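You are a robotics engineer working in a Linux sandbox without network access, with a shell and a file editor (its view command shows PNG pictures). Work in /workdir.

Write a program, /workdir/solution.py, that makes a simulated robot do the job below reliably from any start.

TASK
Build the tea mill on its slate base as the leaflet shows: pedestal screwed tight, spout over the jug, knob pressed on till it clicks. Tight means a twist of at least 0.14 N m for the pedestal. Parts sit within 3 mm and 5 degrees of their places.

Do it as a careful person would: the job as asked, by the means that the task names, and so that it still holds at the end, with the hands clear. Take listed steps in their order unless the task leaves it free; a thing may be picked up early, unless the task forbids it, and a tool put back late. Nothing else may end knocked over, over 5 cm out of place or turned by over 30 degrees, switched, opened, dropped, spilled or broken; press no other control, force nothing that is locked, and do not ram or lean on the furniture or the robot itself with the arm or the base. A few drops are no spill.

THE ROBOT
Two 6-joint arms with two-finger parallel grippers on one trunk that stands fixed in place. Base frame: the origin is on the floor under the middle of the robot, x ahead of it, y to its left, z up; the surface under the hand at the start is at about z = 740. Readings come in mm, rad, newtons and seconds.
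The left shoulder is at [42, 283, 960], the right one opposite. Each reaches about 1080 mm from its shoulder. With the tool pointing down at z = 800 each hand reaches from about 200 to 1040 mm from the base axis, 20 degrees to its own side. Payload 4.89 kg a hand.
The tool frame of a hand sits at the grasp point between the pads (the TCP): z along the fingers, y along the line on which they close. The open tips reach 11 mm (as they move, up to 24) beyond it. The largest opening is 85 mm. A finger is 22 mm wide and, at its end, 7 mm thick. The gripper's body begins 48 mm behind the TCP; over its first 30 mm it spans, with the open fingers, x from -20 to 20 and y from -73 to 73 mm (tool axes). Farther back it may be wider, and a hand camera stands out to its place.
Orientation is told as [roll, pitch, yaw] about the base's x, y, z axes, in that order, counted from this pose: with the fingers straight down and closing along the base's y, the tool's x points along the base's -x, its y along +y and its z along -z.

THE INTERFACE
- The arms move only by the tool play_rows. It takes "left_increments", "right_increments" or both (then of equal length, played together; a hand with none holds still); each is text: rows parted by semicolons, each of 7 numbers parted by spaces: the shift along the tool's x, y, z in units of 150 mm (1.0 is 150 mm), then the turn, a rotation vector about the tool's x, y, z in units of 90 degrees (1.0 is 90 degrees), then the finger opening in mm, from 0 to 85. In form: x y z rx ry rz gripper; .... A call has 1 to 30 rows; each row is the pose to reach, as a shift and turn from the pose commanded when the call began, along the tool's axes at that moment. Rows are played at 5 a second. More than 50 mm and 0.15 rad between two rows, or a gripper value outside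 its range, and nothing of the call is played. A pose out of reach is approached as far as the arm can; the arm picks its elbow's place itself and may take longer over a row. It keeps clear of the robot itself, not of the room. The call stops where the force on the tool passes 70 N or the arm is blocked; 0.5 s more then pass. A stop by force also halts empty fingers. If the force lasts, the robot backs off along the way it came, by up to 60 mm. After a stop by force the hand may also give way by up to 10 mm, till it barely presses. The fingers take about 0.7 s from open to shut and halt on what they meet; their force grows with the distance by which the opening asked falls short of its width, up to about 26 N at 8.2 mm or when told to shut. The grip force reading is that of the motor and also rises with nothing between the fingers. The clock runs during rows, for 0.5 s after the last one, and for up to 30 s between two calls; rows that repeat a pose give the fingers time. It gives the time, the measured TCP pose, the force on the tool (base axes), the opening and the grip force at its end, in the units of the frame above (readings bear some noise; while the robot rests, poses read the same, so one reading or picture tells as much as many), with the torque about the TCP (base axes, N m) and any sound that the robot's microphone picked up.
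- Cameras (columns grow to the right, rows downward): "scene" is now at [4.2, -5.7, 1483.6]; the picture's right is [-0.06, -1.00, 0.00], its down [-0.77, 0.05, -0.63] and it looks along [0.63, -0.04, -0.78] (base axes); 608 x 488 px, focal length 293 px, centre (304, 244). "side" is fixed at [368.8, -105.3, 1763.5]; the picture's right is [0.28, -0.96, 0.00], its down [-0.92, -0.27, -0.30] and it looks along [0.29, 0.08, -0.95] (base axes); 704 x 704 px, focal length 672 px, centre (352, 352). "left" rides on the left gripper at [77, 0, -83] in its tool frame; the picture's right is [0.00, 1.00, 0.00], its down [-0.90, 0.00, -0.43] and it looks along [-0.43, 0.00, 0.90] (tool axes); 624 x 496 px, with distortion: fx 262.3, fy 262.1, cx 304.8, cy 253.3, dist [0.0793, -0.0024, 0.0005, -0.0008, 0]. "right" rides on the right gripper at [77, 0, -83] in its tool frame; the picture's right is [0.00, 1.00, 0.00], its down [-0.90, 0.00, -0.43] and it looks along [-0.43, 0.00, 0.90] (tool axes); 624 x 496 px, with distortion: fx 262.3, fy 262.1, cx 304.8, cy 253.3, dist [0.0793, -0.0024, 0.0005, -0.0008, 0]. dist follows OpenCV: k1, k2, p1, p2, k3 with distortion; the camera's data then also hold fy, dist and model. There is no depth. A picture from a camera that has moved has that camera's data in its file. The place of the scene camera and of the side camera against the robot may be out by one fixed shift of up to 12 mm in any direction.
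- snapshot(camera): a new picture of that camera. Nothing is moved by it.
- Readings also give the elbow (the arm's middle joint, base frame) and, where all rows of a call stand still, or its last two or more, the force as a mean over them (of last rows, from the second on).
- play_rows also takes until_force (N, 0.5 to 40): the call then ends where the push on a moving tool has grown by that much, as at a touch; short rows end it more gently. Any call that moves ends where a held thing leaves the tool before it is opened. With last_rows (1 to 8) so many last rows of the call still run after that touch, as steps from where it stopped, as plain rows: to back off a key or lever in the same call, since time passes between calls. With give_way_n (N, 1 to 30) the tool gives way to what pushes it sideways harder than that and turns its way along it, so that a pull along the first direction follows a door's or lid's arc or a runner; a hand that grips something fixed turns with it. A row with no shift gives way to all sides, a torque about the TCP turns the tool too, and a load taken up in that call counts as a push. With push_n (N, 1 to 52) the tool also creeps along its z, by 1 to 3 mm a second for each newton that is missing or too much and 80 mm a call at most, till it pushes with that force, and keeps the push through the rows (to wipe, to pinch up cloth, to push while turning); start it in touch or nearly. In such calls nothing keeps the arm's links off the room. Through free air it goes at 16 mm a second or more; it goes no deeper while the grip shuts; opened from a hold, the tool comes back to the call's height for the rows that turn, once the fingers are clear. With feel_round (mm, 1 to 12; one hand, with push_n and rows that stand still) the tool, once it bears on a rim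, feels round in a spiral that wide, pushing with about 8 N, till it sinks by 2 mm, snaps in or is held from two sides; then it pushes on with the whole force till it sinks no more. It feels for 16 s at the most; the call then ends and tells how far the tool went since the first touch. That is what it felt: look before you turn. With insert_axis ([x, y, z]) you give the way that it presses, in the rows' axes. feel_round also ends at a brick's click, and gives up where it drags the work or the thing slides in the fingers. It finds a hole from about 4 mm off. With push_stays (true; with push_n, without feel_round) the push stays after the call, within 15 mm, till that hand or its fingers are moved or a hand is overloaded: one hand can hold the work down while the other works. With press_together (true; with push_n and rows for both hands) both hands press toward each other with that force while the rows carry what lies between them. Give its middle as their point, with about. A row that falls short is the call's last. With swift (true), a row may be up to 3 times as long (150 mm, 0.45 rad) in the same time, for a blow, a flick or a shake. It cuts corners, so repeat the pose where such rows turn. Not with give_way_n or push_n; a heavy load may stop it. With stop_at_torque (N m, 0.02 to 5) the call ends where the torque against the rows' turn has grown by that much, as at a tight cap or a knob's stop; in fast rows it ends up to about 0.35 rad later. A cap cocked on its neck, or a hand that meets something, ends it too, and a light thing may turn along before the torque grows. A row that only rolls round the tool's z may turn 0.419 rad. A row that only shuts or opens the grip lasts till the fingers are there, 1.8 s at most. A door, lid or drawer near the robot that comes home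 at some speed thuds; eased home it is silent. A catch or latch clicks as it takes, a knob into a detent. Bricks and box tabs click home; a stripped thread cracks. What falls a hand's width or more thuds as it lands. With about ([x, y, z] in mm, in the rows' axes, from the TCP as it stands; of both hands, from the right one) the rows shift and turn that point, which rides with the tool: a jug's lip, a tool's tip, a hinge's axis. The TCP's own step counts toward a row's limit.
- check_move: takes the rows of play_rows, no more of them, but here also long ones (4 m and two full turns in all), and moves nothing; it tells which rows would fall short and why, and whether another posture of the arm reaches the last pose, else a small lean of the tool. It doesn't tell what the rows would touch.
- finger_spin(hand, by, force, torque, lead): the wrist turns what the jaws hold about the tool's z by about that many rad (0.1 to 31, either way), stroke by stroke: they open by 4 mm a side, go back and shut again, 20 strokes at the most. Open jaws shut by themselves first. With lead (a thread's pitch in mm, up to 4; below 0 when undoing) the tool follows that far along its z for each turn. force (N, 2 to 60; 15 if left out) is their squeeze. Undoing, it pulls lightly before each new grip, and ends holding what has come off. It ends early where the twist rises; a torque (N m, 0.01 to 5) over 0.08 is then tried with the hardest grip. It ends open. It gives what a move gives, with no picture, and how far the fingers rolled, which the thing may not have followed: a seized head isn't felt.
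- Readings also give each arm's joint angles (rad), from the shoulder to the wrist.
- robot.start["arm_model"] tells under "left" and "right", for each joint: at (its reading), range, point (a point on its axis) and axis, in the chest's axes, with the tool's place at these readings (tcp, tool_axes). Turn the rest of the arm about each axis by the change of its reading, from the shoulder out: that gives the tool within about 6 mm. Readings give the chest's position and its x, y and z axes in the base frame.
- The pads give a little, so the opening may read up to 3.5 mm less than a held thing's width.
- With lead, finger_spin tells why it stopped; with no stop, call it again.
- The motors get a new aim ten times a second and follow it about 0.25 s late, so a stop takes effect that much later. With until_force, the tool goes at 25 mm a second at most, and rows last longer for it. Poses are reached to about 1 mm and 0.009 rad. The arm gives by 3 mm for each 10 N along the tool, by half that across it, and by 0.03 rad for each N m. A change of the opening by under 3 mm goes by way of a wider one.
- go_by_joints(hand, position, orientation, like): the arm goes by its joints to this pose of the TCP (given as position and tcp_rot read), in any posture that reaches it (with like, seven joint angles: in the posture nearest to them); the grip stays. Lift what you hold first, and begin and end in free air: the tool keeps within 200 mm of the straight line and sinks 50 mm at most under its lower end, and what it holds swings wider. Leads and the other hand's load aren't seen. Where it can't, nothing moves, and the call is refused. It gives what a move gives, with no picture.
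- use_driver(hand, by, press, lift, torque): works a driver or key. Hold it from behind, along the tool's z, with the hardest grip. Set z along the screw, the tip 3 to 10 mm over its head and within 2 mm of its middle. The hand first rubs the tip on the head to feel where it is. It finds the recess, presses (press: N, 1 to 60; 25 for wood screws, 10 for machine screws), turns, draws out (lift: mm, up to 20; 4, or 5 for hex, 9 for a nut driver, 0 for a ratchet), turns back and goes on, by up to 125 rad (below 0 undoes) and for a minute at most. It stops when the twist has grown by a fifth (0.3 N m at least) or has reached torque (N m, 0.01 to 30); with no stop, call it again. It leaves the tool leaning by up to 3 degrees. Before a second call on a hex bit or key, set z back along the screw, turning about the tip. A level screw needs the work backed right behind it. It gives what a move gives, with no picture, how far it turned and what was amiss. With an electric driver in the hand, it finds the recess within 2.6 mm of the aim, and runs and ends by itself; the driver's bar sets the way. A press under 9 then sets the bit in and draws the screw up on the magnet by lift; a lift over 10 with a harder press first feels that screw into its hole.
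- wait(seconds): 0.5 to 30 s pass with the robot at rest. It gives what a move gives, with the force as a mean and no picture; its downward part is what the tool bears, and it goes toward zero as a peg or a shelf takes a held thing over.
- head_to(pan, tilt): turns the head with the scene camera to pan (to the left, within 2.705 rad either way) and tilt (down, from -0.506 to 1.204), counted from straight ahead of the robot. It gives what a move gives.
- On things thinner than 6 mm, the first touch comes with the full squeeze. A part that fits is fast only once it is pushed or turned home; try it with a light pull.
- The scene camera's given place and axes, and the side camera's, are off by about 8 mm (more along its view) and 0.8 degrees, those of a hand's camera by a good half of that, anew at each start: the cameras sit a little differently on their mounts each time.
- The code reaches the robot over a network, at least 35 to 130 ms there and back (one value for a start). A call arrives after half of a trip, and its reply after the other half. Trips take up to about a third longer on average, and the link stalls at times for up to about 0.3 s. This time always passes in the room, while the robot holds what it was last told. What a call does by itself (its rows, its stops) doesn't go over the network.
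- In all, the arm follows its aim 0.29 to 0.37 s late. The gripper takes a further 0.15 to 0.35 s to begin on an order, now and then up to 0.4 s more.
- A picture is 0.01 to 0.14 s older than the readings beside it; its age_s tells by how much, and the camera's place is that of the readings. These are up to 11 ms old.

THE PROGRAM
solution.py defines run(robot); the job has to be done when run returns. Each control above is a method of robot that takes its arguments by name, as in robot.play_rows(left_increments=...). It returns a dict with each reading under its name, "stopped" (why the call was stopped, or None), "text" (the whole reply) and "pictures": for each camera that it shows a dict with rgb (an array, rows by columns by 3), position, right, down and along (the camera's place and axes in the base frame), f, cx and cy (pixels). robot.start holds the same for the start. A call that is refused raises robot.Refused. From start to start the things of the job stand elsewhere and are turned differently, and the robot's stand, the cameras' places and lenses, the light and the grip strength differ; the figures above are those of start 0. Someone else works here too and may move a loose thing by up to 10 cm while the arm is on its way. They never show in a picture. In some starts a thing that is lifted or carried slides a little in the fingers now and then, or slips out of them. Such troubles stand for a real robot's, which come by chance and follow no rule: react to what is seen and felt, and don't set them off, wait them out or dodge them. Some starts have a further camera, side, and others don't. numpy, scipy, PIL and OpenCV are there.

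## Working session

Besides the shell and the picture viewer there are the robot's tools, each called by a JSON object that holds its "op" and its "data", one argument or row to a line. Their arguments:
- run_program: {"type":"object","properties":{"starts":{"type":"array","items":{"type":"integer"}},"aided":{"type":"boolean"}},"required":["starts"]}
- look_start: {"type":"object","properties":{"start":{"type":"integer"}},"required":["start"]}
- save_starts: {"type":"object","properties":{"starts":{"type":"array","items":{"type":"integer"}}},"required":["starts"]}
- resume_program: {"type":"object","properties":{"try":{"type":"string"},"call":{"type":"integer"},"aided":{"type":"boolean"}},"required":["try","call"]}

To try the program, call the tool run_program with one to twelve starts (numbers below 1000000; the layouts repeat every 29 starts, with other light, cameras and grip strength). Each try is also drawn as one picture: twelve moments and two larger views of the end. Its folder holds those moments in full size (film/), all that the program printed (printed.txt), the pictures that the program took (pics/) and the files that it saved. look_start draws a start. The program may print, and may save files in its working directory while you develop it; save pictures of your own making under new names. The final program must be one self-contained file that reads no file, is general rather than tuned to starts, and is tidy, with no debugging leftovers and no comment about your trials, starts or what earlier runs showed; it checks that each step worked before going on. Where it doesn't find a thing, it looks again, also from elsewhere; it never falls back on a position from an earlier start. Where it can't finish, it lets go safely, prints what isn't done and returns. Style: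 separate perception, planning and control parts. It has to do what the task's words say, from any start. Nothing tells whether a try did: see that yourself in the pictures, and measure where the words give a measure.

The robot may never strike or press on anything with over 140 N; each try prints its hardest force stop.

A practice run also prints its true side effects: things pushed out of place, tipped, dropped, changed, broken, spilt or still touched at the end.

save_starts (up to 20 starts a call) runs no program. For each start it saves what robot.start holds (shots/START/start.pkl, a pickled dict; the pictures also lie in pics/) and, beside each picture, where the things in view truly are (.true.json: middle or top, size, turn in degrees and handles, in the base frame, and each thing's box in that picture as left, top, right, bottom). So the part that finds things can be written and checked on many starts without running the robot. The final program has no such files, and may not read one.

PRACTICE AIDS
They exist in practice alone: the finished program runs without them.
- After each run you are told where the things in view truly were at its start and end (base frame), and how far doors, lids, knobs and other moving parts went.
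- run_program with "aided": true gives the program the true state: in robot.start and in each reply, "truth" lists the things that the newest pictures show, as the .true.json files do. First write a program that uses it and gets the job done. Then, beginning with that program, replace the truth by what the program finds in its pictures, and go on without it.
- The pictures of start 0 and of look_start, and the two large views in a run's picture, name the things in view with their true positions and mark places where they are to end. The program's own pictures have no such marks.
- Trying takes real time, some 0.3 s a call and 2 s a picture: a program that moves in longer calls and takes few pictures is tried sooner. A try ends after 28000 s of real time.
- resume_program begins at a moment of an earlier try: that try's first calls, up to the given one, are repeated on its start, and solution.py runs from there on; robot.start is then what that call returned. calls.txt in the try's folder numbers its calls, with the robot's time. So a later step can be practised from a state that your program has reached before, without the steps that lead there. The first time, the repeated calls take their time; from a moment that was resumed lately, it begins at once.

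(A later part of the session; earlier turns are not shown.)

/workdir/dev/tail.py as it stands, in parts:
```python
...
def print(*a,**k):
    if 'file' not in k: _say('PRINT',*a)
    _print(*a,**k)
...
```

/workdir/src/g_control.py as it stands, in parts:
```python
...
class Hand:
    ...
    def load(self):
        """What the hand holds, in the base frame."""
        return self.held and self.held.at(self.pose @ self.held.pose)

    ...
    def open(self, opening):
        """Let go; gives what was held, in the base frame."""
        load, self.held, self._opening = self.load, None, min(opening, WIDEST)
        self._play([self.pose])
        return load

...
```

```bash
cd /workdir && python3 - <<'EOF'
import json
for s in (7,13):
    d=json.load(open(f'shots/{s}/pics/000_scene.true.json'))
    for t in d['things']:
        print(s,{k:v for k,v in t.items() if k not in('box',)})
EOF
```

```text
7 {'name': 'slate base', 'centre': [506.0, 96.0, 756.0], 'size': [260.0, 150.0, 32.0], 'yaw': -168.0, 'tilt': 0, 'foot_top_z': [740.0, 772.0]}
7 {'name': 'spout dish', 'centre': [602.0, -96.0, 763.0], 'size': [106.0, 84.0, 31.0], 'yaw': 168.0, 'tilt': 0, 'foot_top_z': [748.0, 779.0]}
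7 {'name': 'blue seal ring', 'centre': [353.0, 404.0, 744.0], 'size': [40.0, 40.0, 8.0], 'yaw': 16.0, 'tilt': 0, 'foot_top_z': [740.0, 748.0]}
7 {'name': 'valve core', 'centre': [411.0, 378.0, 753.0], 'size': [16.0, 16.0, 26.0], 'yaw': 66.0, 'tilt': 0, 'foot_top_z': [740.0, 766.0]}
7 {'name': 'brewing pot', 'centre': [558.0, 329.0, 777.0], 'size': [58.0, 58.0, 58.0], 'yaw': 103.0, 'tilt': 0, 'foot_top_z': [748.0, 806.0]}
7 {'name': 'steel strainer', 'centre': [647.0, 381.0, 763.0], 'size': [58.0, 58.0, 31.0], 'yaw': -165.0, 'tilt': 0, 'foot_top_z': [748.0, 779.0]}
7 {'name': 'brewing pot lid', 'centre': [551.0, 448.0, 751.0], 'size': [58.0, 58.0, 22.0], 'yaw': -51.0, 'tilt': 0, 'foot_top_z': [740.0, 762.0]}
7 {'name': 'serving jug', 'centre': [587.0, -305.0, 766.0], 'size': [56.0, 56.0, 56.0], 'yaw': -179.0, 'tilt': 89, 'foot_top_z': [731.0, 801.0]}
7 {'name': 'sipping cup', 'centre': [721.0, -336.0, 758.0], 'size': [50.0, 50.0, 36.0], 'yaw': -128.0, 'tilt': 0, 'foot_top_z': [740.0, 776.0]}
7 {'name': 'sipping cup', 'centre': [496.0, -143.0, 766.0], 'size': [50.0, 50.0, 36.0], 'yaw': 15.0, 'tilt': 0, 'foot_top_z': [748.0, 784.0]}
7 {'name': 'pedestal', 'centre': [770.0, 386.0, 772.0], 'size': [48.0, 48.0, 64.0], 'yaw': 121.0, 'tilt': 0, 'foot_top_z': [740.0, 803.0]}
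7 {'name': 'wooden knob', 'centre': [336.0, -181.0, 750.0], 'size': [20.0, 20.0, 20.0], 'yaw': 65.0, 'tilt': 0, 'foot_top_z': [740.0, 760.0]}
7 {'name': 'mill ware board', 'centre': [580.0, -151.0, 744.0], 'size': [190.0, 240.0, 8.0], 'yaw': -85.0, 'tilt': 0, 'foot_top_z': [740.0, 748.0]}
7 {'name': 'mill parts board', 'centre': [580.0, 320.0, 750.0], 'size': [190.0, 240.0, 21.0], 'yaw': -90.0, 'tilt': 0, 'foot_top_z': [740.0, 761.0]}
7 {'name': 'tea mill leaflet', 'centre': [860.0, 17.0, 873.0], 'size': [420.0, 193.0, 265.0], 'yaw': -86.0, 'tilt': 0, 'foot_top_z': [740.0, 1005.0]}
13 {'name': 'slate base', 'centre': [510.0, -12.0, 756.0], 'size': [260.0, 150.0, 32.0], 'yaw': -167.0, 'tilt': 0, 'foot_top_z': [740.0, 772.0]}
13 {'name': 'spout dish', 'centre': [440.0, -301.0, 761.0], 'size': [106.0, 84.0, 31.0], 'yaw': -80.0, 'tilt': 14, 'foot_top_z': [731.0, 791.0]}
13 {'name': 'blue seal ring', 'centre': [418.0, 162.0, 744.0], 'size': [40.0, 40.0, 8.0], 'yaw': 167.0, 'tilt': 0, 'foot_top_z': [740.0, 748.0]}
13 {'name': 'valve core', 'centre': [472.0, 310.0, 753.0], 'size': [16.0, 16.0, 26.0], 'yaw': 81.0, 'tilt': 0, 'foot_top_z': [740.0, 766.0]}
13 {'name': 'brewing pot', 'centre': [611.0, 169.0, 777.0], 'size': [58.0, 58.0, 58.0], 'yaw': -8.0, 'tilt': 0, 'foot_top_z': [748.0, 806.0]}
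13 {'name': 'steel strainer', 'centre': [560.0, 318.0, 763.0], 'size': [58.0, 58.0, 31.0], 'yaw': 114.0, 'tilt': 0, 'foot_top_z': [748.0, 779.0]}
13 {'name': 'brewing pot lid', 'centre': [762.0, 314.0, 758.0], 'size': [58.0, 58.0, 22.0], 'yaw': -133.0, 'tilt': 23, 'foot_top_z': [732.0, 784.0]}
13 {'name': 'serving jug', 'centre': [715.0, -112.0, 768.0], 'size': [56.0, 56.0, 56.0], 'yaw': 110.0, 'tilt': 0, 'foot_top_z': [740.0, 796.0]}
13 {'name': 'sipping cup', 'centre': [652.0, -239.0, 766.0], 'size': [50.0, 50.0, 36.0], 'yaw': -1.0, 'tilt': 0, 'foot_top_z': [748.0, 784.0]}
13 {'name': 'sipping cup', 'centre': [721.0, -365.0, 762.0], 'size': [50.0, 50.0, 36.0], 'yaw': 106.0, 'tilt': 81, 'foot_top_z': [729.0, 795.0]}
13 {'name': 'pedestal', 'centre': [706.0, 109.0, 772.0], 'size': [48.0, 48.0, 64.0], 'yaw': -177.0, 'tilt': 0, 'foot_top_z': [740.0, 803.0]}
13 {'name': 'wooden knob', 'centre': [513.0, -198.0, 758.0], 'size': [20.0, 20.0, 20.0], 'yaw': 11.0, 'tilt': 0, 'foot_top_z': [748.0, 768.0]}
13 {'name': 'mill parts board', 'centre': [632.0, 237.0, 750.0], 'size': [190.0, 240.0, 21.0], 'yaw': -93.0, 'tilt': 0, 'foot_top_z': [740.0, 761.0]}
13 {'name': 'mill ware board', 'centre': [574.0, -308.0, 744.0], 'size': [190.0, 240.0, 8.0], 'yaw': -105.0, 'tilt': 0, 'foot_top_z': [740.0, 748.0]}
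13 {'name': 'tea mill leaflet', 'centre': [888.0, -93.0, 873.0], 'size': [420.0, 193.0, 265.0], 'yaw': -89.0, 'tilt': 0, 'foot_top_z': [740.0, 1005.0]}
```

{"op": "run_program", "data": {
  "starts": [0,36,42,31],
  "aided": true
}}

```text
start 0: the program ran to its end; ended at 872 s after 376 calls; force stops 0; side effects: none; picture: runs/011_start0/film.png
truly, at the start (base frame, mm): slate base middle [585.0, -30.0, 756.0], turned -90.0 degrees; spout dish middle [534.0, -283.0, 763.0], turned -4.0 degrees; blue seal ring middle [789.0, 223.0, 744.0], turned 165.0 degrees; valve core middle [694.0, -16.0, 753.0], turned 131.0 degrees; brewing pot middle [676.0, 245.0, 777.0], turned 140.0 degrees; steel strainer middle [671.0, 338.0, 763.0], turned -105.0 degrees; brewing pot lid middle [788.0, 314.0, 751.0], turned -179.0 degrees; serving jug middle [525.0, -409.0, 768.0], turned 1.0 degrees; sipping cup middle [697.0, -246.0, 766.0], turned 170.0 degrees; sipping cup middle [808.0, -328.0, 758.0], turned -99.0 degrees; pedestal middle [437.0, -74.0, 772.0], turned 149.0 degrees; wooden knob middle [723.0, -110.0, 750.0], turned 10.0 degrees; mill parts board middle [585.0, 272.0, 750.0], turned -95.0 degrees; mill ware board middle [620.0, -291.0, 744.0], turned -98.0 degrees; tea mill leaflet middle [890.0, -62.0, 873.0], turned -89.0 degrees
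truly, at the end (base frame, mm): slate base middle [585.0, -30.0, 756.0], turned -90.0 degrees; spout dish middle [597.0, 34.0, 832.0], turned -92.0 degrees; blue seal ring middle [596.0, 46.0, 833.0], turned 143.0 degrees; valve core middle [597.0, 45.0, 849.0], turned 131.0 degrees; brewing pot middle [597.0, 45.0, 866.0], turned 118.0 degrees; steel strainer middle [596.0, 45.0, 889.0], turned -127.0 degrees; brewing pot lid middle [596.0, 44.0, 909.0], turned 162.0 degrees; serving jug middle [597.0, -33.0, 784.0], turned -22.0 degrees; sipping cup middle [547.0, -118.0, 774.0], turned -116.0 degrees; sipping cup middle [622.0, -118.0, 774.0], turned -77.0 degrees; pedestal middle [597.0, 45.0, 792.0], turned 156.0 degrees; wooden knob middle [596.0, 44.0, 922.0], turned 33.0 degrees; folded blue work t-shirt middle [489.0, -764.0, 769.0], turned -89.0 degrees; folded blue work t-shirt middle [506.0, -759.0, 749.0], turned -91.0 degrees; mill parts board middle [585.0, 272.0, 750.0], turned -95.0 degrees; mill ware board middle [620.0, -291.0, 744.0], turned -98.0 degrees
The tea mill is built.

start 36: the program ran to its end; ended at 6 s after 2 calls; force stops 0; side effects: none; picture: runs/011_start36/film.png
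truly, at the start (base frame, mm): slate base middle [506.0, 96.0, 756.0], turned -168.0 degrees; spout dish middle [602.0, -96.0, 763.0], turned 168.0 degrees; blue seal ring middle [353.0, 404.0, 744.0], turned 16.0 degrees; valve core middle [411.0, 378.0, 753.0], turned 66.0 degrees; brewing pot middle [558.0, 329.0, 777.0], turned 103.0 degrees; steel strainer middle [647.0, 381.0, 763.0], turned -165.0 degrees; brewing pot lid middle [551.0, 448.0, 751.0], turned -51.0 degrees; serving jug middle [587.0, -305.0, 766.0], turned -179.0 degrees; sipping cup middle [721.0, -336.0, 758.0], turned -128.0 degrees; sipping cup middle [496.0, -143.0, 766.0], turned 15.0 degrees; pedestal middle [770.0, 386.0, 772.0], turned 121.0 degrees; wooden knob middle [336.0, -181.0, 750.0], turned 65.0 degrees; mill parts board middle [580.0, 320.0, 750.0], turned -90.0 degrees; mill ware board middle [580.0, -151.0, 744.0], turned -85.0 degrees; tea mill leaflet middle [860.0, 17.0, 873.0], turned -86.0 degrees
truly, at the end (base frame, mm): slate base middle [506.0, 96.0, 756.0], turned -168.0 degrees; spout dish middle [602.0, -96.0, 763.0], turned 168.0 degrees; blue seal ring middle [353.0, 404.0, 744.0], turned 16.0 degrees; valve core middle [411.0, 378.0, 753.0], turned 66.0 degrees; brewing pot middle [558.0, 329.0, 777.0], turned 103.0 degrees; steel strainer middle [647.0, 381.0, 763.0], turned -165.0 degrees; brewing pot lid middle [551.0, 448.0, 751.0], turned -51.0 degrees; serving jug middle [587.0, -305.0, 766.0], turned -179.0 degrees; sipping cup middle [721.0, -336.0, 758.0], turned -128.0 degrees; sipping cup middle [496.0, -143.0, 766.0], turned 15.0 degrees; pedestal middle [770.0, 386.0, 772.0], turned 121.0 degrees; wooden knob middle [336.0, -181.0, 750.0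], turned 65.0 degrees; folded blue work t-shirt middle [439.0, -664.0, 769.0], turned -89.0 degrees; folded blue work t-shirt middle [456.0, -659.0, 749.0], turned -91.0 degrees; mill parts board middle [580.0, 320.0, 750.0], turned -90.0 degrees
The job isn't done: the arm didn't get there: stopped in row 16 (right hand): the arm was blocked (forearm on something outside); the commanded pose is now the measured one.
Not fitted: pedestal, jug, cup 1, cup 2, spout dish, seal ring, valve core, pot, strainer, lid, knob

start 42: the program ran to its end; ended at 126 s after 47 calls; force stops 0; side effects: none; picture: runs/011_start42/film.png
truly, at the start (base frame, mm): slate base middle [510.0, -12.0, 756.0], turned -167.0 degrees; spout dish middle [440.0, -301.0, 761.0], turned -80.0 degrees; blue seal ring middle [418.0, 163.0, 744.0], turned 167.0 degrees; valve core middle [472.0, 310.0, 753.0], turned 81.0 degrees; brewing pot middle [610.0, 169.0, 777.0], turned -7.0 degrees; steel strainer middle [559.0, 318.0, 763.0], turned 114.0 degrees; brewing pot lid middle [762.0, 315.0, 758.0], turned -133.0 degrees; serving jug middle [715.0, -112.0, 768.0], turned 110.0 degrees; sipping cup middle [653.0, -239.0, 766.0], turned -1.0 degrees; sipping cup middle [721.0, -364.0, 762.0], turned 106.0 degrees; pedestal middle [706.0, 109.0, 772.0], turned -177.0 degrees; wooden knob middle [513.0, -198.0, 758.0], turned 11.0 degrees; tea mill leaflet middle [888.0, -93.0, 873.0], turned -89.0 degrees; mill ware board middle [574.0, -307.0, 744.0], turned -105.0 degrees; mill parts board middle [632.0, 237.0, 750.0], turned -93.0 degrees
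truly, at the end (base frame, mm): slate base middle [510.0, -12.0, 756.0], turned -167.0 degrees; spout dish middle [440.0, -301.0, 761.0], turned -80.0 degrees; blue seal ring middle [418.0, 163.0, 744.0], turned 167.0 degrees; valve core middle [472.0, 310.0, 753.0], turned 81.0 degrees; brewing pot middle [610.0, 169.0, 777.0], turned -7.0 degrees; steel strainer middle [559.0, 318.0, 763.0], turned 114.0 degrees; brewing pot lid middle [762.0, 315.0, 758.0], turned -133.0 degrees; serving jug middle [715.0, -112.0, 768.0], turned 110.0 degrees; sipping cup middle [653.0, -239.0, 766.0], turned -1.0 degrees; sipping cup middle [721.0, -364.0, 762.0], turned 106.0 degrees; pedestal middle [706.0, 109.0, 772.0], turned -177.0 degrees; wooden knob middle [513.0, -198.0, 758.0], turned 11.0 degrees; folded blue work t-shirt middle [489.0, -764.0, 769.0], turned -89.0 degrees; folded blue work t-shirt middle [506.0, -759.0, 749.0], turned -91.0 degrees; mill ware board middle [574.0, -307.0, 744.0], turned -105.0 degrees
cup 2: there is no pose from which to look
cup 2: there is no pose from which to look
cup 2: there is no pose from which to look
cup 2: there is no pose from which to look
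cup 2: there is no pose from which to look
cup 2: there is no pose from which to look
cup 2: there is no pose from which to look
cup 2: there is no pose from which to look
The job isn't done: the cup 2 couldn't be fitted.
Not fitted: pedestal, jug, cup 1, cup 2, spout dish, seal ring, valve core, pot, strainer, lid, knob

start 31: the program ran to its end; ended at 6 s after 2 calls; force stops 0; side effects: none; picture: runs/011_start31/film.png
truly, at the start (base frame, mm): slate base middle [598.0, 92.0, 756.0], turned -179.0 degrees; spout dish middle [504.0, -167.0, 762.0], turned -78.0 degrees; blue seal ring middle [380.0, 388.0, 744.0], turned -7.0 degrees; valve core middle [784.0, 385.0, 753.0], turned -78.0 degrees; brewing pot middle [630.0, 270.0, 777.0], turned -90.0 degrees; steel strainer middle [710.0, 270.0, 763.0], turned -90.0 degrees; brewing pot lid middle [633.0, 430.0, 756.0], turned 21.0 degrees; serving jug middle [816.0, -269.0, 768.0], turned -61.0 degrees; sipping cup middle [728.0, -231.0, 766.0], turned 86.0 degrees; sipping cup middle [604.0, -344.0, 758.0], turned 30.0 degrees; pedestal middle [491.0, 285.0, 776.0], turned 59.0 degrees; wooden knob middle [504.0, -53.0, 750.0], turned -131.0 degrees; mill ware board middle [630.0, -180.0, 744.0], turned -90.0 degrees; mill parts board middle [630.0, 320.0, 750.0], turned -90.0 degrees; tea mill leaflet middle [892.0, 79.0, 873.0], turned -83.0 degrees
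truly, at the end (base frame, mm): slate base middle [598.0, 92.0, 756.0], turned -179.0 degrees; spout dish middle [504.0, -167.0, 762.0], turned -78.0 degrees; blue seal ring middle [380.0, 388.0, 744.0], turned -7.0 degrees; valve core middle [784.0, 385.0, 753.0], turned -78.0 degrees; brewing pot middle [630.0, 270.0, 777.0], turned -90.0 degrees; steel strainer middle [710.0, 270.0, 763.0], turned -90.0 degrees; brewing pot lid middle [633.0, 430.0, 756.0], turned 21.0 degrees; serving jug middle [816.0, -269.0, 768.0], turned -61.0 degrees; sipping cup middle [728.0, -231.0, 766.0], turned 86.0 degrees; sipping cup middle [604.0, -344.0, 758.0], turned 30.0 degrees; pedestal middle [491.0, 285.0, 776.0], turned 59.0 degrees; wooden knob middle [504.0, -53.0, 750.0], turned -131.0 degrees; folded blue work t-shirt middle [489.0, -664.0, 769.0], turned -89.0 degrees; folded blue work t-shirt middle [506.0, -659.0, 749.0], turned -91.0 degrees; mill parts board middle [630.0, 320.0, 750.0], turned -90.0 degrees
The job isn't done: the arm didn't get there: stopped in row 14 (right hand): the arm was blocked (forearm on something outside); the commanded pose is now the measured one.
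Not fitted: pedestal, jug, cup 1, cup 2, spout dish, seal ring, valve core, pot, strainer, lid, knob
```

View /workdir/runs/011_start31/film.png

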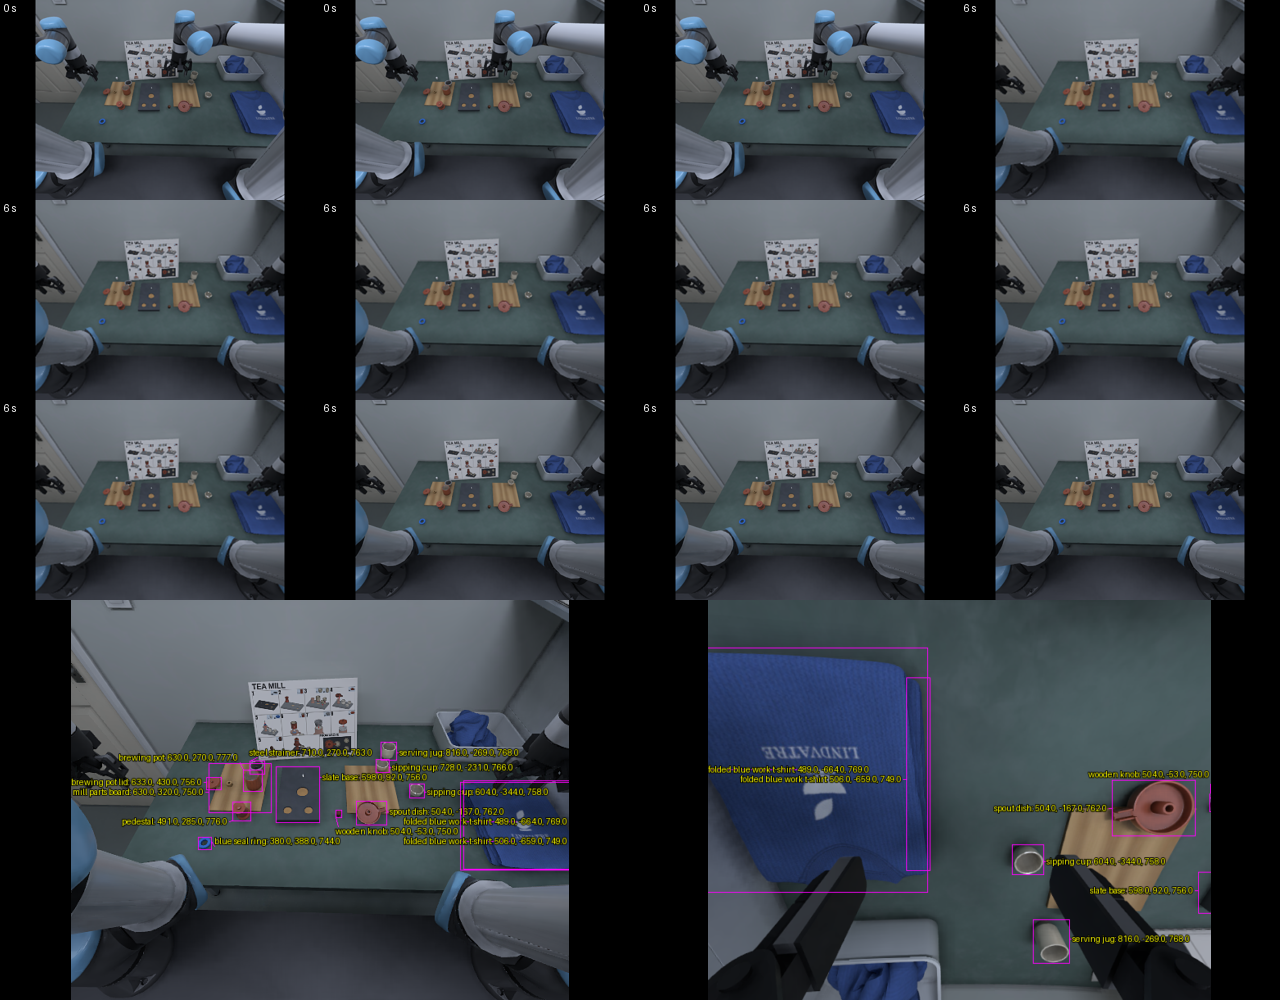

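```bash
cd /workdir; cat runs/011_start31/log.txt runs/011_start36/log.txt | cut -c1-250; cut -c1-190 runs/011_start0/log.txt | head -90
```

```text
[2 6s]     play_rows {} stopped in row 14 (right hand): the arm was blocked (forearm on something outside); the commanded pose is now  [] [417.0, -477.2, 1007.7] F [-0.4, -0.6, 0.4] gap 85.4
[2 6s] PRINT The job isn't done: the arm didn't get there: stopped in row 14 (right hand): the arm was blocked (forearm on something outside); the commanded pose is now the measured one.
[2 6s] PRINT Not fitted: pedestal, jug, cup 1, cup 2, spout dish, seal ring, valve core, pot, strainer, lid, knob
[2 6s] cpu 0
[2 6s]     play_rows {} stopped in row 16 (right hand): the arm was blocked (forearm on something outside); the commanded pose is now  [] [413.4, -477.8, 1012.0] F [-0.6, -0.7, -0.3] gap 85.3
[2 6s] PRINT The job isn't done: the arm didn't get there: stopped in row 16 (right hand): the arm was blocked (forearm on something outside); the commanded pose is now the measured one.
[2 6s] PRINT Not fitted: pedestal, jug, cup 1, cup 2, spout dish, seal ring, valve core, pot, strainer, lid, knob
[2 6s] cpu 0
[45 88s] table 740.26 boards 2 leaflet True slate base [586.7 -43.6 752.7] foot 740.3 tilt 0.0 yaw -90.0 s 0.57 l 0.88 | err [  1.7 -13.6  -3.3] tilt 0 yaw -90.0 [array([-1.86, -0.57, -3.86,
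[45 88s] search
      pedestal: pedestal [435.9 -74.  772.3] foot 740.3 tilt 0.0 yaw 0.0 s 0.82 l 0.93 | err [-1.1  0.   0.3] tilt 0 yaw 149.0
      jug: jug [ 524.6 -410.1  768.2] foot 740.3 tilt 0.0 yaw -0.0 s 0.79 l 0.93 | err [-0.4 -1.1  0.2] tilt 0 yaw 1.0
      cup 1: cup [ 807.6 -329.1  758.2] foot 740.3 tilt 0.0 yaw -0.0 s 0.84 l 0.91 | err [-0.4 -1.1  0.2] tilt 0 yaw -99.0
      cup 2: cup [ 696.9 -246.8  766.2] foot 748.3 tilt 0.0 yaw -0.0 s 0.86 l 0.92 | err [-0.1 -0.8  0.2] tilt 0 yaw 170.0
      spout dish: spout dish [ 522.5 -282.7  763.7] foot 748.3 tilt 0.0 yaw -4.5 s 0.72 l 0.96 | err [-0.6 -0.6  0.7] tilt 0 yaw -4.0
      seal ring: seal ring [788.5 222.9 744.3] foot 740.3 tilt 0.0 yaw 0.0 s 0.85 l 1.00 | err [-0.5 -0.1  0.3] tilt 0 yaw 165.0
      valve core: valve core [693.6 -16.2 753.3] foot 740.3 tilt 0.0 yaw -0.0 s 0.84 l 0.97 | err [-0.4 -0.2  0.3] tilt 0 yaw 131.0
      pot: None
      strainer: strainer [670.7 338.1 763.7] foot 748.3 tilt 0.0 yaw -0.0 s 0.80 l 0.84 | err [-0.3  0.1  0.7] tilt 0 yaw -105.0
      lid: lid [787.1 313.7 751.3] foot 740.3 tilt 0.0 yaw 0.0 s 0.81 l 0.96 | err [-0.9 -0.3  0.3] tilt 0 yaw -179.0
      knob: knob [ 722.8 -110.1  750.3] foot 740.3 tilt 0.0 yaw -0.1 s 0.88 l 0.78 | err [-0.2 -0.1  0.3] tilt 0 yaw 10.0
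[45 88s] HANDLE pedestal
[48 124s]   refit True pedestal [436.4 -73.8 772.3] foot 740.3 tilt 0.0 yaw 0.0 s 0.80 l 0.96 | err [-0.6  0.2  0.3] tilt 0 yaw 149.0
[50 126s]   refit True pedestal [436.6 -73.8 772.3] foot 740.3 tilt 0.0 yaw 0.0 s 0.78 l 0.97 | err [-0.4  0.2  0.3] tilt 0 yaw 149.0
[57 136s]   held by right cost 0.02 gap 43.5 at [-0.   -0.   64.04] axis [ 0.  0. -1.]
[60 142s]   in hand [-0.07 -0.42 -0.04] dtilt 0.3 gap 43.5 pedestal [624.   -1.5 859.8] foot 827.8 tilt 0.4 yaw 0.1 s 0.77 l 0.93 | err [-0.  -0.5  0.8] tilt 0 yaw 149.0
[60 142s]   slate True [584.52 -30.61 740.26] -89.96
[62 144s]   in hand [ 0.2  -0.02 -0.05] dtilt 0.2 gap 43.5 pedestal [597.2  42.8 825.9] foot 793.9 tilt 0.6 yaw 0.1 s 0.76 l 0.94 | err [ 0.2 -0.2  0.9] tilt 0 yaw 149.0
[62 144s]   slate True [584.6  -30.47 740.26] -90.00
[67 151s]   aimed [596.63  44.44 824.21] off [-0.73  0.76 14.69]
[68 152s]     play_rows {'until_force': 4.0} stopped in row 5 (right hand): the force on the tool changed by as much as was asked; the commanded pose now l [] [597.0, 44.7, 829.5] F [-0.1, 0
[69 154s]     play_rows {'push_n': 6}  [] [597.0, 44.7, 829.5] F [-1.5, -0.9, 6.1] gap 43.5
[69 154s]   FASTEN foot off [0.   0.6  5.29]
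[70 207s]     finger_spin {'hand': 'right', 'by': 12, 'force': 20, 'torque': 0.2, 'lead': np.float64(1.25)}  ['fingers rolled: 12.008'] [596.5, 45.0, 827.3] F [0.6, -0.3, 0.1] gap 64.5
[71 260s]     finger_spin {'hand': 'right', 'by': 12, 'force': 20, 'torque': 0.2, 'lead': np.float64(1.25)}  ['fingers rolled: 12.008'] [596.9, 44.6, 825.5] F [0.0, -0.3, 0.3] gap 64.6
[72 275s]     finger_spin {'hand': 'right', 'by': 12, 'force': 20, 'torque': 0.2, 'lead': np.float64(1.25)} the twist at the wrist rose to the torque asked for ['fingers rolled: 0.698'] [597
[77 283s]   slate True [584.91 -30.35 740.26] -89.98
[77 283s]   CHECK True [0.35 0.49 0.18] pedestal [596.8  45.1 792.7] foot 760.7 tilt 0.2 yaw -90.0 s 0.76 l 0.94 | err [-0.2  0.1  0.7] tilt 0 yaw 156.0
[77 283s] HANDLE jug
[80 293s]   refit True jug [ 524.8 -409.3  768.2] foot 740.3 tilt 0.0 yaw -0.0 s 0.88 l 0.93 | err [-0.2 -0.3  0.2] tilt 0 yaw 1.0
[82 295s]   refit True jug [ 524.8 -409.2  768.2] foot 740.3 tilt 0.0 yaw -0.0 s 0.89 l 0.94 | err [-0.2 -0.2  0.2] tilt 0 yaw 1.0
[89 305s]   held by right cost 0.03 gap 54.1 at [-0.26 -0.   56.34] axis [ 0.  0. -1.]
[92 311s]   in hand [-0.29 -0.07 -0.1 ] dtilt 0.2 gap 54.1 jug [647.  -53.6 854.6] foot 826.7 tilt 0.4 yaw 22.6 s 0.80 l 0.94 | err [0.  0.4 0.6] tilt 1 yaw 23.0
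[92 311s]   slate True [584.54 -30.05 740.26] -90.03
[94 315s]   in hand [-0.08  0.07 -0.1 ] dtilt 0.2 gap 54.1 jug [597.8 -33.  810.9] foot 783.0 tilt 0.2 yaw -22.3 s 0.84 l 0.91 | err [-0.2 -0.   0.9] tilt 1 yaw -21.0
[94 315s]   slate True [584.62 -29.97 740.26] -90.05
[97 319s]   aimed [596.36 -32.76 812.41] off [-0.06 -0.34  6.89]
[98 321s]     play_rows {'until_force': 4.0} stopped in row 4 (right hand): the force on the tool changed by as much as was asked; the commanded pose now l [] [596.6, -32.7, 812.8] F [-0.1, 
[98 321s]   FASTEN foot off [0.31 0.22 0.39]
[104 331s]   slate True [584.96 -29.92 740.26] -90.04
[104 331s]   CHECK True [0.37 0.78 0.08] jug [596.7 -32.6 785. ] foot 757.0 tilt 0.1 yaw -22.2 s 0.93 l 0.91 | err [-0.3  0.4  1. ] tilt 0 yaw -22.0
[104 331s] HANDLE cup 1
[107 341s]   refit True cup [ 807.7 -328.5  758.2] foot 740.3 tilt 0.0 yaw 0.0 s 0.86 l 0.93 | err [-0.3 -0.5  0.2] tilt 0 yaw -99.0
[109 344s]   refit True cup [ 807.8 -328.4  758.2] foot 740.3 tilt 0.0 yaw 0.0 s 0.87 l 0.94 | err [-0.2 -0.4  0.2] tilt 0 yaw -99.0
[120 358s]   held by right cost 0.11 gap 48.9 at [-0.87  0.   42.44] axis [ 0. -0. -1.]
[123 363s]   in hand [-0.46  0.01 -0.06] dtilt 0.3 gap 48.9 cup [ 643.4 -167.8  846.1] foot 828.1 tilt 0.3 yaw 22.3 s 0.76 l 0.94 | err [0.4 0.2 0.1] tilt 0 yaw -77.0
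[123 363s]   slate True [584.37 -29.45 740.26] -89.99
[125 366s]   in hand [-0.02  0.05 -0.08] dtilt 0.2 gap 48.9 cup [ 620.6 -117.4  800.2] foot 782.3 tilt 0.3 yaw 22.3 s 0.79 l 0.94 | err [-0.4 -0.4  0.2] tilt 0 yaw -77.0
[125 366s]   slate True [584.51 -29.5  740.27] -90.04
[130 373s]   aimed [ 621.08 -116.85  798.58] off [-0.18  0.65  6.82]
[131 374s]     play_rows {'until_force': 4.0} stopped in row 4 (right hand): the force on the tool changed by as much as was asked; the commanded pose now l [] [622.4, -117.4, 798.8] F [0.2,
[131 374s]   FASTEN foot off [ 1.44 -0.45  0.22]
[137 384s]   slate True [584.64 -29.57 740.27] -89.98
[137 384s]   CHECK True [0.45 0.5  0.58] cup [ 621.9 -117.8  774.7] foot 756.8 tilt 0.6 yaw 22.3 s 0.87 l 0.93 | err [-0.1  0.2  0.7] tilt 0 yaw -77.0
[137 384s] HANDLE cup 2
[140 395s]   refit True cup [ 696.7 -246.2  766.2] foot 748.3 tilt 0.0 yaw -0.0 s 0.88 l 0.94 | err [-0.3 -0.2  0.2] tilt 0 yaw 170.0
[142 398s]   refit True cup [ 697.  -246.3  766.2] foot 748.3 tilt 0.0 yaw -0.0 s 0.84 l 0.94 | err [ 0.  -0.3  0.2] tilt 0 yaw 170.0
[146 406s]   held by right cost 0.06 gap 48.9 at [-0.17  0.   41.84] axis [ 0. -0. -1.]
[149 411s]   in hand [-0.5   0.17 -0.06] dtilt 0.3 gap 48.9 cup [ 575.6 -165.5  846.5] foot 828.5 tilt 0.1 yaw -0.1 s 0.76 l 0.95 | err [ 0.6 -0.5  0.5] tilt 0 yaw 170.0
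[149 411s]   slate True [585.28 -29.5  740.27] -90.20
[151 417s]   in hand [ 0.14 -0.1  -0.07] dtilt 0.2 gap 48.9 cup [ 549.1 -115.5  801.8] foot 783.9 tilt 0.1 yaw 74.5 s 0.78 l 0.85 | err [ 0.1  0.5 -0.2] tilt 1 yaw -116.0
[151 417s]   slate True [585.19 -29.52 740.27] -90.06
[152 420s]   aimed [ 548.   -117.59  797.98] off [-0.1  -0.31  7.22]
[153 422s]     play_rows {'until_force': 4.0} stopped in row 4 (right hand): the force on the tool changed by as much as was asked; the commanded pose now l [] [547.4, -117.9, 798.1] F [0.0,
[153 422s]   FASTEN foot off [-0.55 -0.39  0.12]
[159 432s]   slate True [584.94 -29.7  740.27] -90.01
[159 432s]   CHECK True [1.57 0.38 0.82] cup [ 546.8 -118.7  774.6] foot 756.7 tilt 0.8 yaw 74.5 s 0.85 l 0.89 | err [-0.2 -0.7  0.6] tilt 0 yaw -116.0
[159 432s] HANDLE spout dish
[161 440s]   refit True spout dish [ 522.9 -282.3  763.7] foot 748.3 tilt 0.0 yaw -4.6 s 0.75 l 0.97 | err [-0.2 -0.2  0.7] tilt 0 yaw -4.0
[163 446s]   refit True spout dish [ 522.9 -282.3  763.7] foot 748.3 tilt 0.0 yaw -4.8 s 0.70 l 0.98 | err [-0.2 -0.2  0.7] tilt 0 yaw -4.0
[168 455s]   held by right cost 0.14 gap 19.9 at [ 0.16  0.   37.44] axis [ 0. -0. -1.]
[171 461s]   in hand [-0.05  0.05 -0.06] dtilt 0.2 gap 19.9 spout dish [561.5   6.4 885.1] foot 869.6 tilt 0.4 yaw 16.8 s 0.62 l 0.86 | err [ 0.1 -0.4  0.1] tilt 0 yaw 19.0
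[171 461s]   slate True [585.12 -30.43 740.27] -90.09
[171 461s]   base pedestal [597.2  45.  792.3] foot 760.3 tilt 0.0 yaw -90.1 s 0.84 l 0.97 | err [ 0.2 -0.   0.3] tilt 0 yaw 156.0
[174 472s]   in hand [ 0.27  0.12 -0.1 ] dtilt 0.1 gap 19.9 spout dish [597.1  44.7 861.2] foot 845.7 tilt 0.2 yaw -87.0 s 0.70 l 0.80 | err [-0.3 -0.2  0.2] tilt 0 yaw -88.0
[174 472s]   slate True [584.93 -30.23 740.27] -90.17
[174 472s]   base pedestal [597.2  45.  792.3] foot 760.3 tilt 0.0 yaw -90.2 s 0.83 l 0.95 | err [0.2 0.  0.3] tilt 0 yaw 156.0
[179 479s]   aimed [597.19  45.35 853.55] off [ 0.51  0.35 11.65]
[180 481s]     play_rows {'until_force': 4.0} stopped in row 6 (right hand): the force on the tool changed by as much as was asked; the commanded pose now l [] [597.5, 44.8, 854.0] F [-0.4, 
[180 481s]   FASTEN foot off [ 0.05 -0.55  0.45]
[185 490s]   slate True [585.01 -30.1  740.27] -90.23
[185 490s]   CHECK True [0.38 0.43 0.51] spout dish [597.5  44.7 832.1] foot 816.7 tilt 0.5 yaw -90.2 s 0.70 l 0.96 | err [ 0.4 -0.3  0.1] tilt 0 yaw -92.0
[185 490s] HANDLE seal ring
[188 504s]   refit True seal ring [788.9 222.7 744.3] foot 740.3 tilt 0.0 yaw -0.0 s 0.84 l 0.99 | err [-0.1 -0.3  0.3] tilt 0 yaw 165.0
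[190 507s]   refit True seal ring [788.6 223.5 744.3] foot 740.3 tilt 0.0 yaw -0.0 s 0.75 l 0.99 | err [-0.4  0.5  0.3] tilt 0 yaw 165.0
[194 514s]   held by left cost 0.80 gap 40.4 at [ 0.08  0.   23.94] axis [-0. -0. -1.]
[197 519s]   in hand [-0.26  0.1  -0.01] dtilt 0.1 gap 40.4 seal ring [632.4  89.2 897.2] foot 893.2 tilt 0.2 yaw -22.5 s 0.72 l 0.98 | err [0.4 0.2 0.2] tilt 0 yaw 143.0
[197 519s]   slate True [585.1  -30.11 740.27] -90.16
```

```bash
cd /workdir && cat runs/010_start{31,36}/printed.txt | head; python3 - <<'EOF'
import pickle
for s in (31,36):
    st,log=pickle.load(open(f'runs/011_start{s}/replies.pkl','rb'))
    print(log[-1][2]['text'])
    print({k:(v if k!='left' else '') for k,v in st['arm_model']['right'].items()} if s==31 else '')
EOF
cat > solution.py <<'EOF'
def run(robot):
    for pan,tilt in ((-1.0,0.2),(-1.8,0.1),(-2.6,0.1),(-1.8,-0.5),(1.0,0.2),(1.8,0.1),(2.6,0.1),(0,-0.4)):
        robot.head_to(pan=pan,tilt=tilt); robot.snapshot(camera='scene')
EOF
```

```text
clock: 6.2
left_position: [400.5, 539.8, 1011.1]
left_tcp_rot: [0.0, 0.0, 0.0]
left_wrist_force: [0.4, 0.1, 0.1]
left_moment: [0.01, -0.04, -0.02]
left_finger_gap: 85.1
left_gripper_force: 0.0
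left_joint angles: [-0.719, -0.34, 0.0, 2.189, 1.848, 1.571, -0.719]
left_elbow: [-43.4, 318.3, 1362.0]
right_position: [417.0, -477.2, 1007.7]
right_tcp_rot: [0.007, -0.004, 0.01]
right_wrist_force: [-0.4, -0.6, 0.4]
right_moment: [0.02, 0.04, -0.02]
right_finger_gap: 85.4
right_gripper_force: 0.0
right_joint angles: [-0.545, -0.337, 0.0, 2.196, 1.859, 1.564, -0.553]
right_elbow: [-58.8, -341.5, 1360.8]
right joints allow a turn about the tool's z of: [3.491, -2.443]
the right forearm leant on something, up to 43 N
chest position: [-0.0, -0.2, 959.9]
chest axes: [[1.0, -0.0001, 0.0], [0.0001, 1.0, 0.0001], [0.0, -0.0001, 1.0]]
head pan, tilt: [0.033, 0.904]
stops so far: 1
stopped in row 14 (right hand): the arm was blocked (forearm on something outside); the commanded pose is now the measured one
{'at': [0.3742, 0.26477, 0.0, 1.62176, 1.88688, 1.57097, 0.3742], 'range': [[-2.96706, 2.96706], [-1.65806, 1.95477], [0.0, 0.0], [0.03491, 2.86234], [-1.15192, 4.76475], [-2.96706, 2.96706], [-3.05433, 3.05433]], 'point': [[60.0, -420.0, 0.0], [9.6, -291.6, 0.0], [9.6, -291.6, 0.0], [161.0, -372.8, 410.2], [507.8, -236.6, 288.5], [461.4, -118.4, 288.5], [554.5, -81.8, 188.5]], 'axis': [[0.0, 0.0, 1.0], [-0.3656, 0.9308, 0.0], [0.0, 0.0, 0.0], [-0.3656, 0.9308, 0.0], [0.3656, -0.9308, 0.0], [-0.9308, -0.3656, -0.0003], [0.0003, 0.0, -1.0]], 'slides': [False, False, False, False, False, False, False], 'tcp': [554.5, -81.8, 46.4], 'tool_axes': [[-1.0, -0.0001, -0.0003], [-0.0001, 1.0, 0.0], [0.0003, 0.0, -1.0]]}
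clock: 6.3
left_position: [399.9, 539.7, 1010.0]
left_tcp_rot: [0.0, 0.0, 0.0]
left_wrist_force: [0.5, 0.0, -0.4]
left_moment: [0.02, 0.04, 0.0]
left_finger_gap: 85.0
left_gripper_force: 0.0
left_joint angles: [-0.721, -0.34, 0.0, 2.192, 1.852, 1.571, -0.719]
left_elbow: [-42.1, 319.3, 1363.4]
right_position: [413.4, -477.8, 1012.0]
right_tcp_rot: [0.009, -0.003, 0.01]
right_wrist_force: [-0.6, -0.7, -0.3]
right_moment: [0.0, 0.0, -0.01]
right_finger_gap: 85.3
right_gripper_force: 0.1
right_joint angles: [-0.552, -0.351, 0.0, 2.192, 1.84, 1.562, -0.56]
right_elbow: [-61.9, -336.8, 1360.8]
right joints allow a turn about the tool's z of: [3.491, -2.443]
the right forearm leant on something, up to 42 N
chest position: [-0.0, 0.0, 960.0]
chest axes: [[1.0, 0.0, 0.0], [0.0, 1.0, 0.0], [0.0, 0.0, 1.0]]
head pan, tilt: [0.065, 0.922]
stops so far: 1
stopped in row 16 (right hand): the arm was blocked (forearm on something outside); the commanded pose is now the measured one
```

{"op": "run_program", "data": {
  "starts": [31],
  "aided": true
}}

```text
start 31: the program ran to its end; ended at 16 s after 16 calls; force stops 0; side effects: none; picture: runs/012_start31/film.png
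truly, at the start (base frame, mm): slate base middle [598.0, 92.0, 756.0], turned -179.0 degrees; spout dish middle [504.0, -167.0, 762.0], turned -78.0 degrees; blue seal ring middle [380.0, 388.0, 744.0], turned -7.0 degrees; valve core middle [784.0, 385.0, 753.0], turned -78.0 degrees; brewing pot middle [630.0, 270.0, 777.0], turned -90.0 degrees; steel strainer middle [710.0, 270.0, 763.0], turned -90.0 degrees; brewing pot lid middle [633.0, 430.0, 756.0], turned 21.0 degrees; serving jug middle [816.0, -269.0, 768.0], turned -61.0 degrees; sipping cup middle [728.0, -231.0, 766.0], turned 86.0 degrees; sipping cup middle [604.0, -344.0, 758.0], turned 30.0 degrees; pedestal middle [491.0, 285.0, 776.0], turned 59.0 degrees; wooden knob middle [504.0, -53.0, 750.0], turned -131.0 degrees; mill ware board middle [630.0, -180.0, 744.0], turned -90.0 degrees; mill parts board middle [630.0, 320.0, 750.0], turned -90.0 degrees; tea mill leaflet middle [892.0, 79.0, 873.0], turned -83.0 degrees
truly, at the end (base frame, mm): slate base middle [598.0, 92.0, 756.0], turned -179.0 degrees; spout dish middle [504.0, -167.0, 762.0], turned -78.0 degrees; blue seal ring middle [380.0, 388.0, 744.0], turned -7.0 degrees; valve core middle [784.0, 385.0, 753.0], turned -78.0 degrees; brewing pot middle [630.0, 270.0, 777.0], turned -90.0 degrees; steel strainer middle [710.0, 270.0, 763.0], turned -90.0 degrees; brewing pot lid middle [633.0, 430.0, 756.0], turned 21.0 degrees; serving jug middle [816.0, -269.0, 768.0], turned -61.0 degrees; sipping cup middle [728.0, -231.0, 766.0], turned 86.0 degrees; sipping cup middle [604.0, -344.0, 758.0], turned 30.0 degrees; pedestal middle [491.0, 285.0, 776.0], turned 59.0 degrees; wooden knob middle [504.0, -53.0, 750.0], turned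 -131.0 degrees; mill ware board middle [630.0, -180.0, 744.0], turned -90.0 degrees; mill parts board middle [630.0, 320.0, 750.0], turned -90.0 degrees; tea mill leaflet middle [892.0, 79.0, 873.0], turned -83.0 degrees
```

```bash
cd /workdir && python3 - <<'EOF'
import cv2,glob,numpy as np
fs=sorted(glob.glob('runs/012_start31/pics/*scene.png'))[1:]
ims=[cv2.resize((255*(cv2.imread(f)/255.)**.7).astype(np.uint8),(456,366)) for f in fs][-8:]
print(len(fs))
cv2.imwrite('tmp/a.png',np.vstack([np.hstack(ims[:4]),np.hstack(ims[4:])]))
EOF
```

```text
8
```

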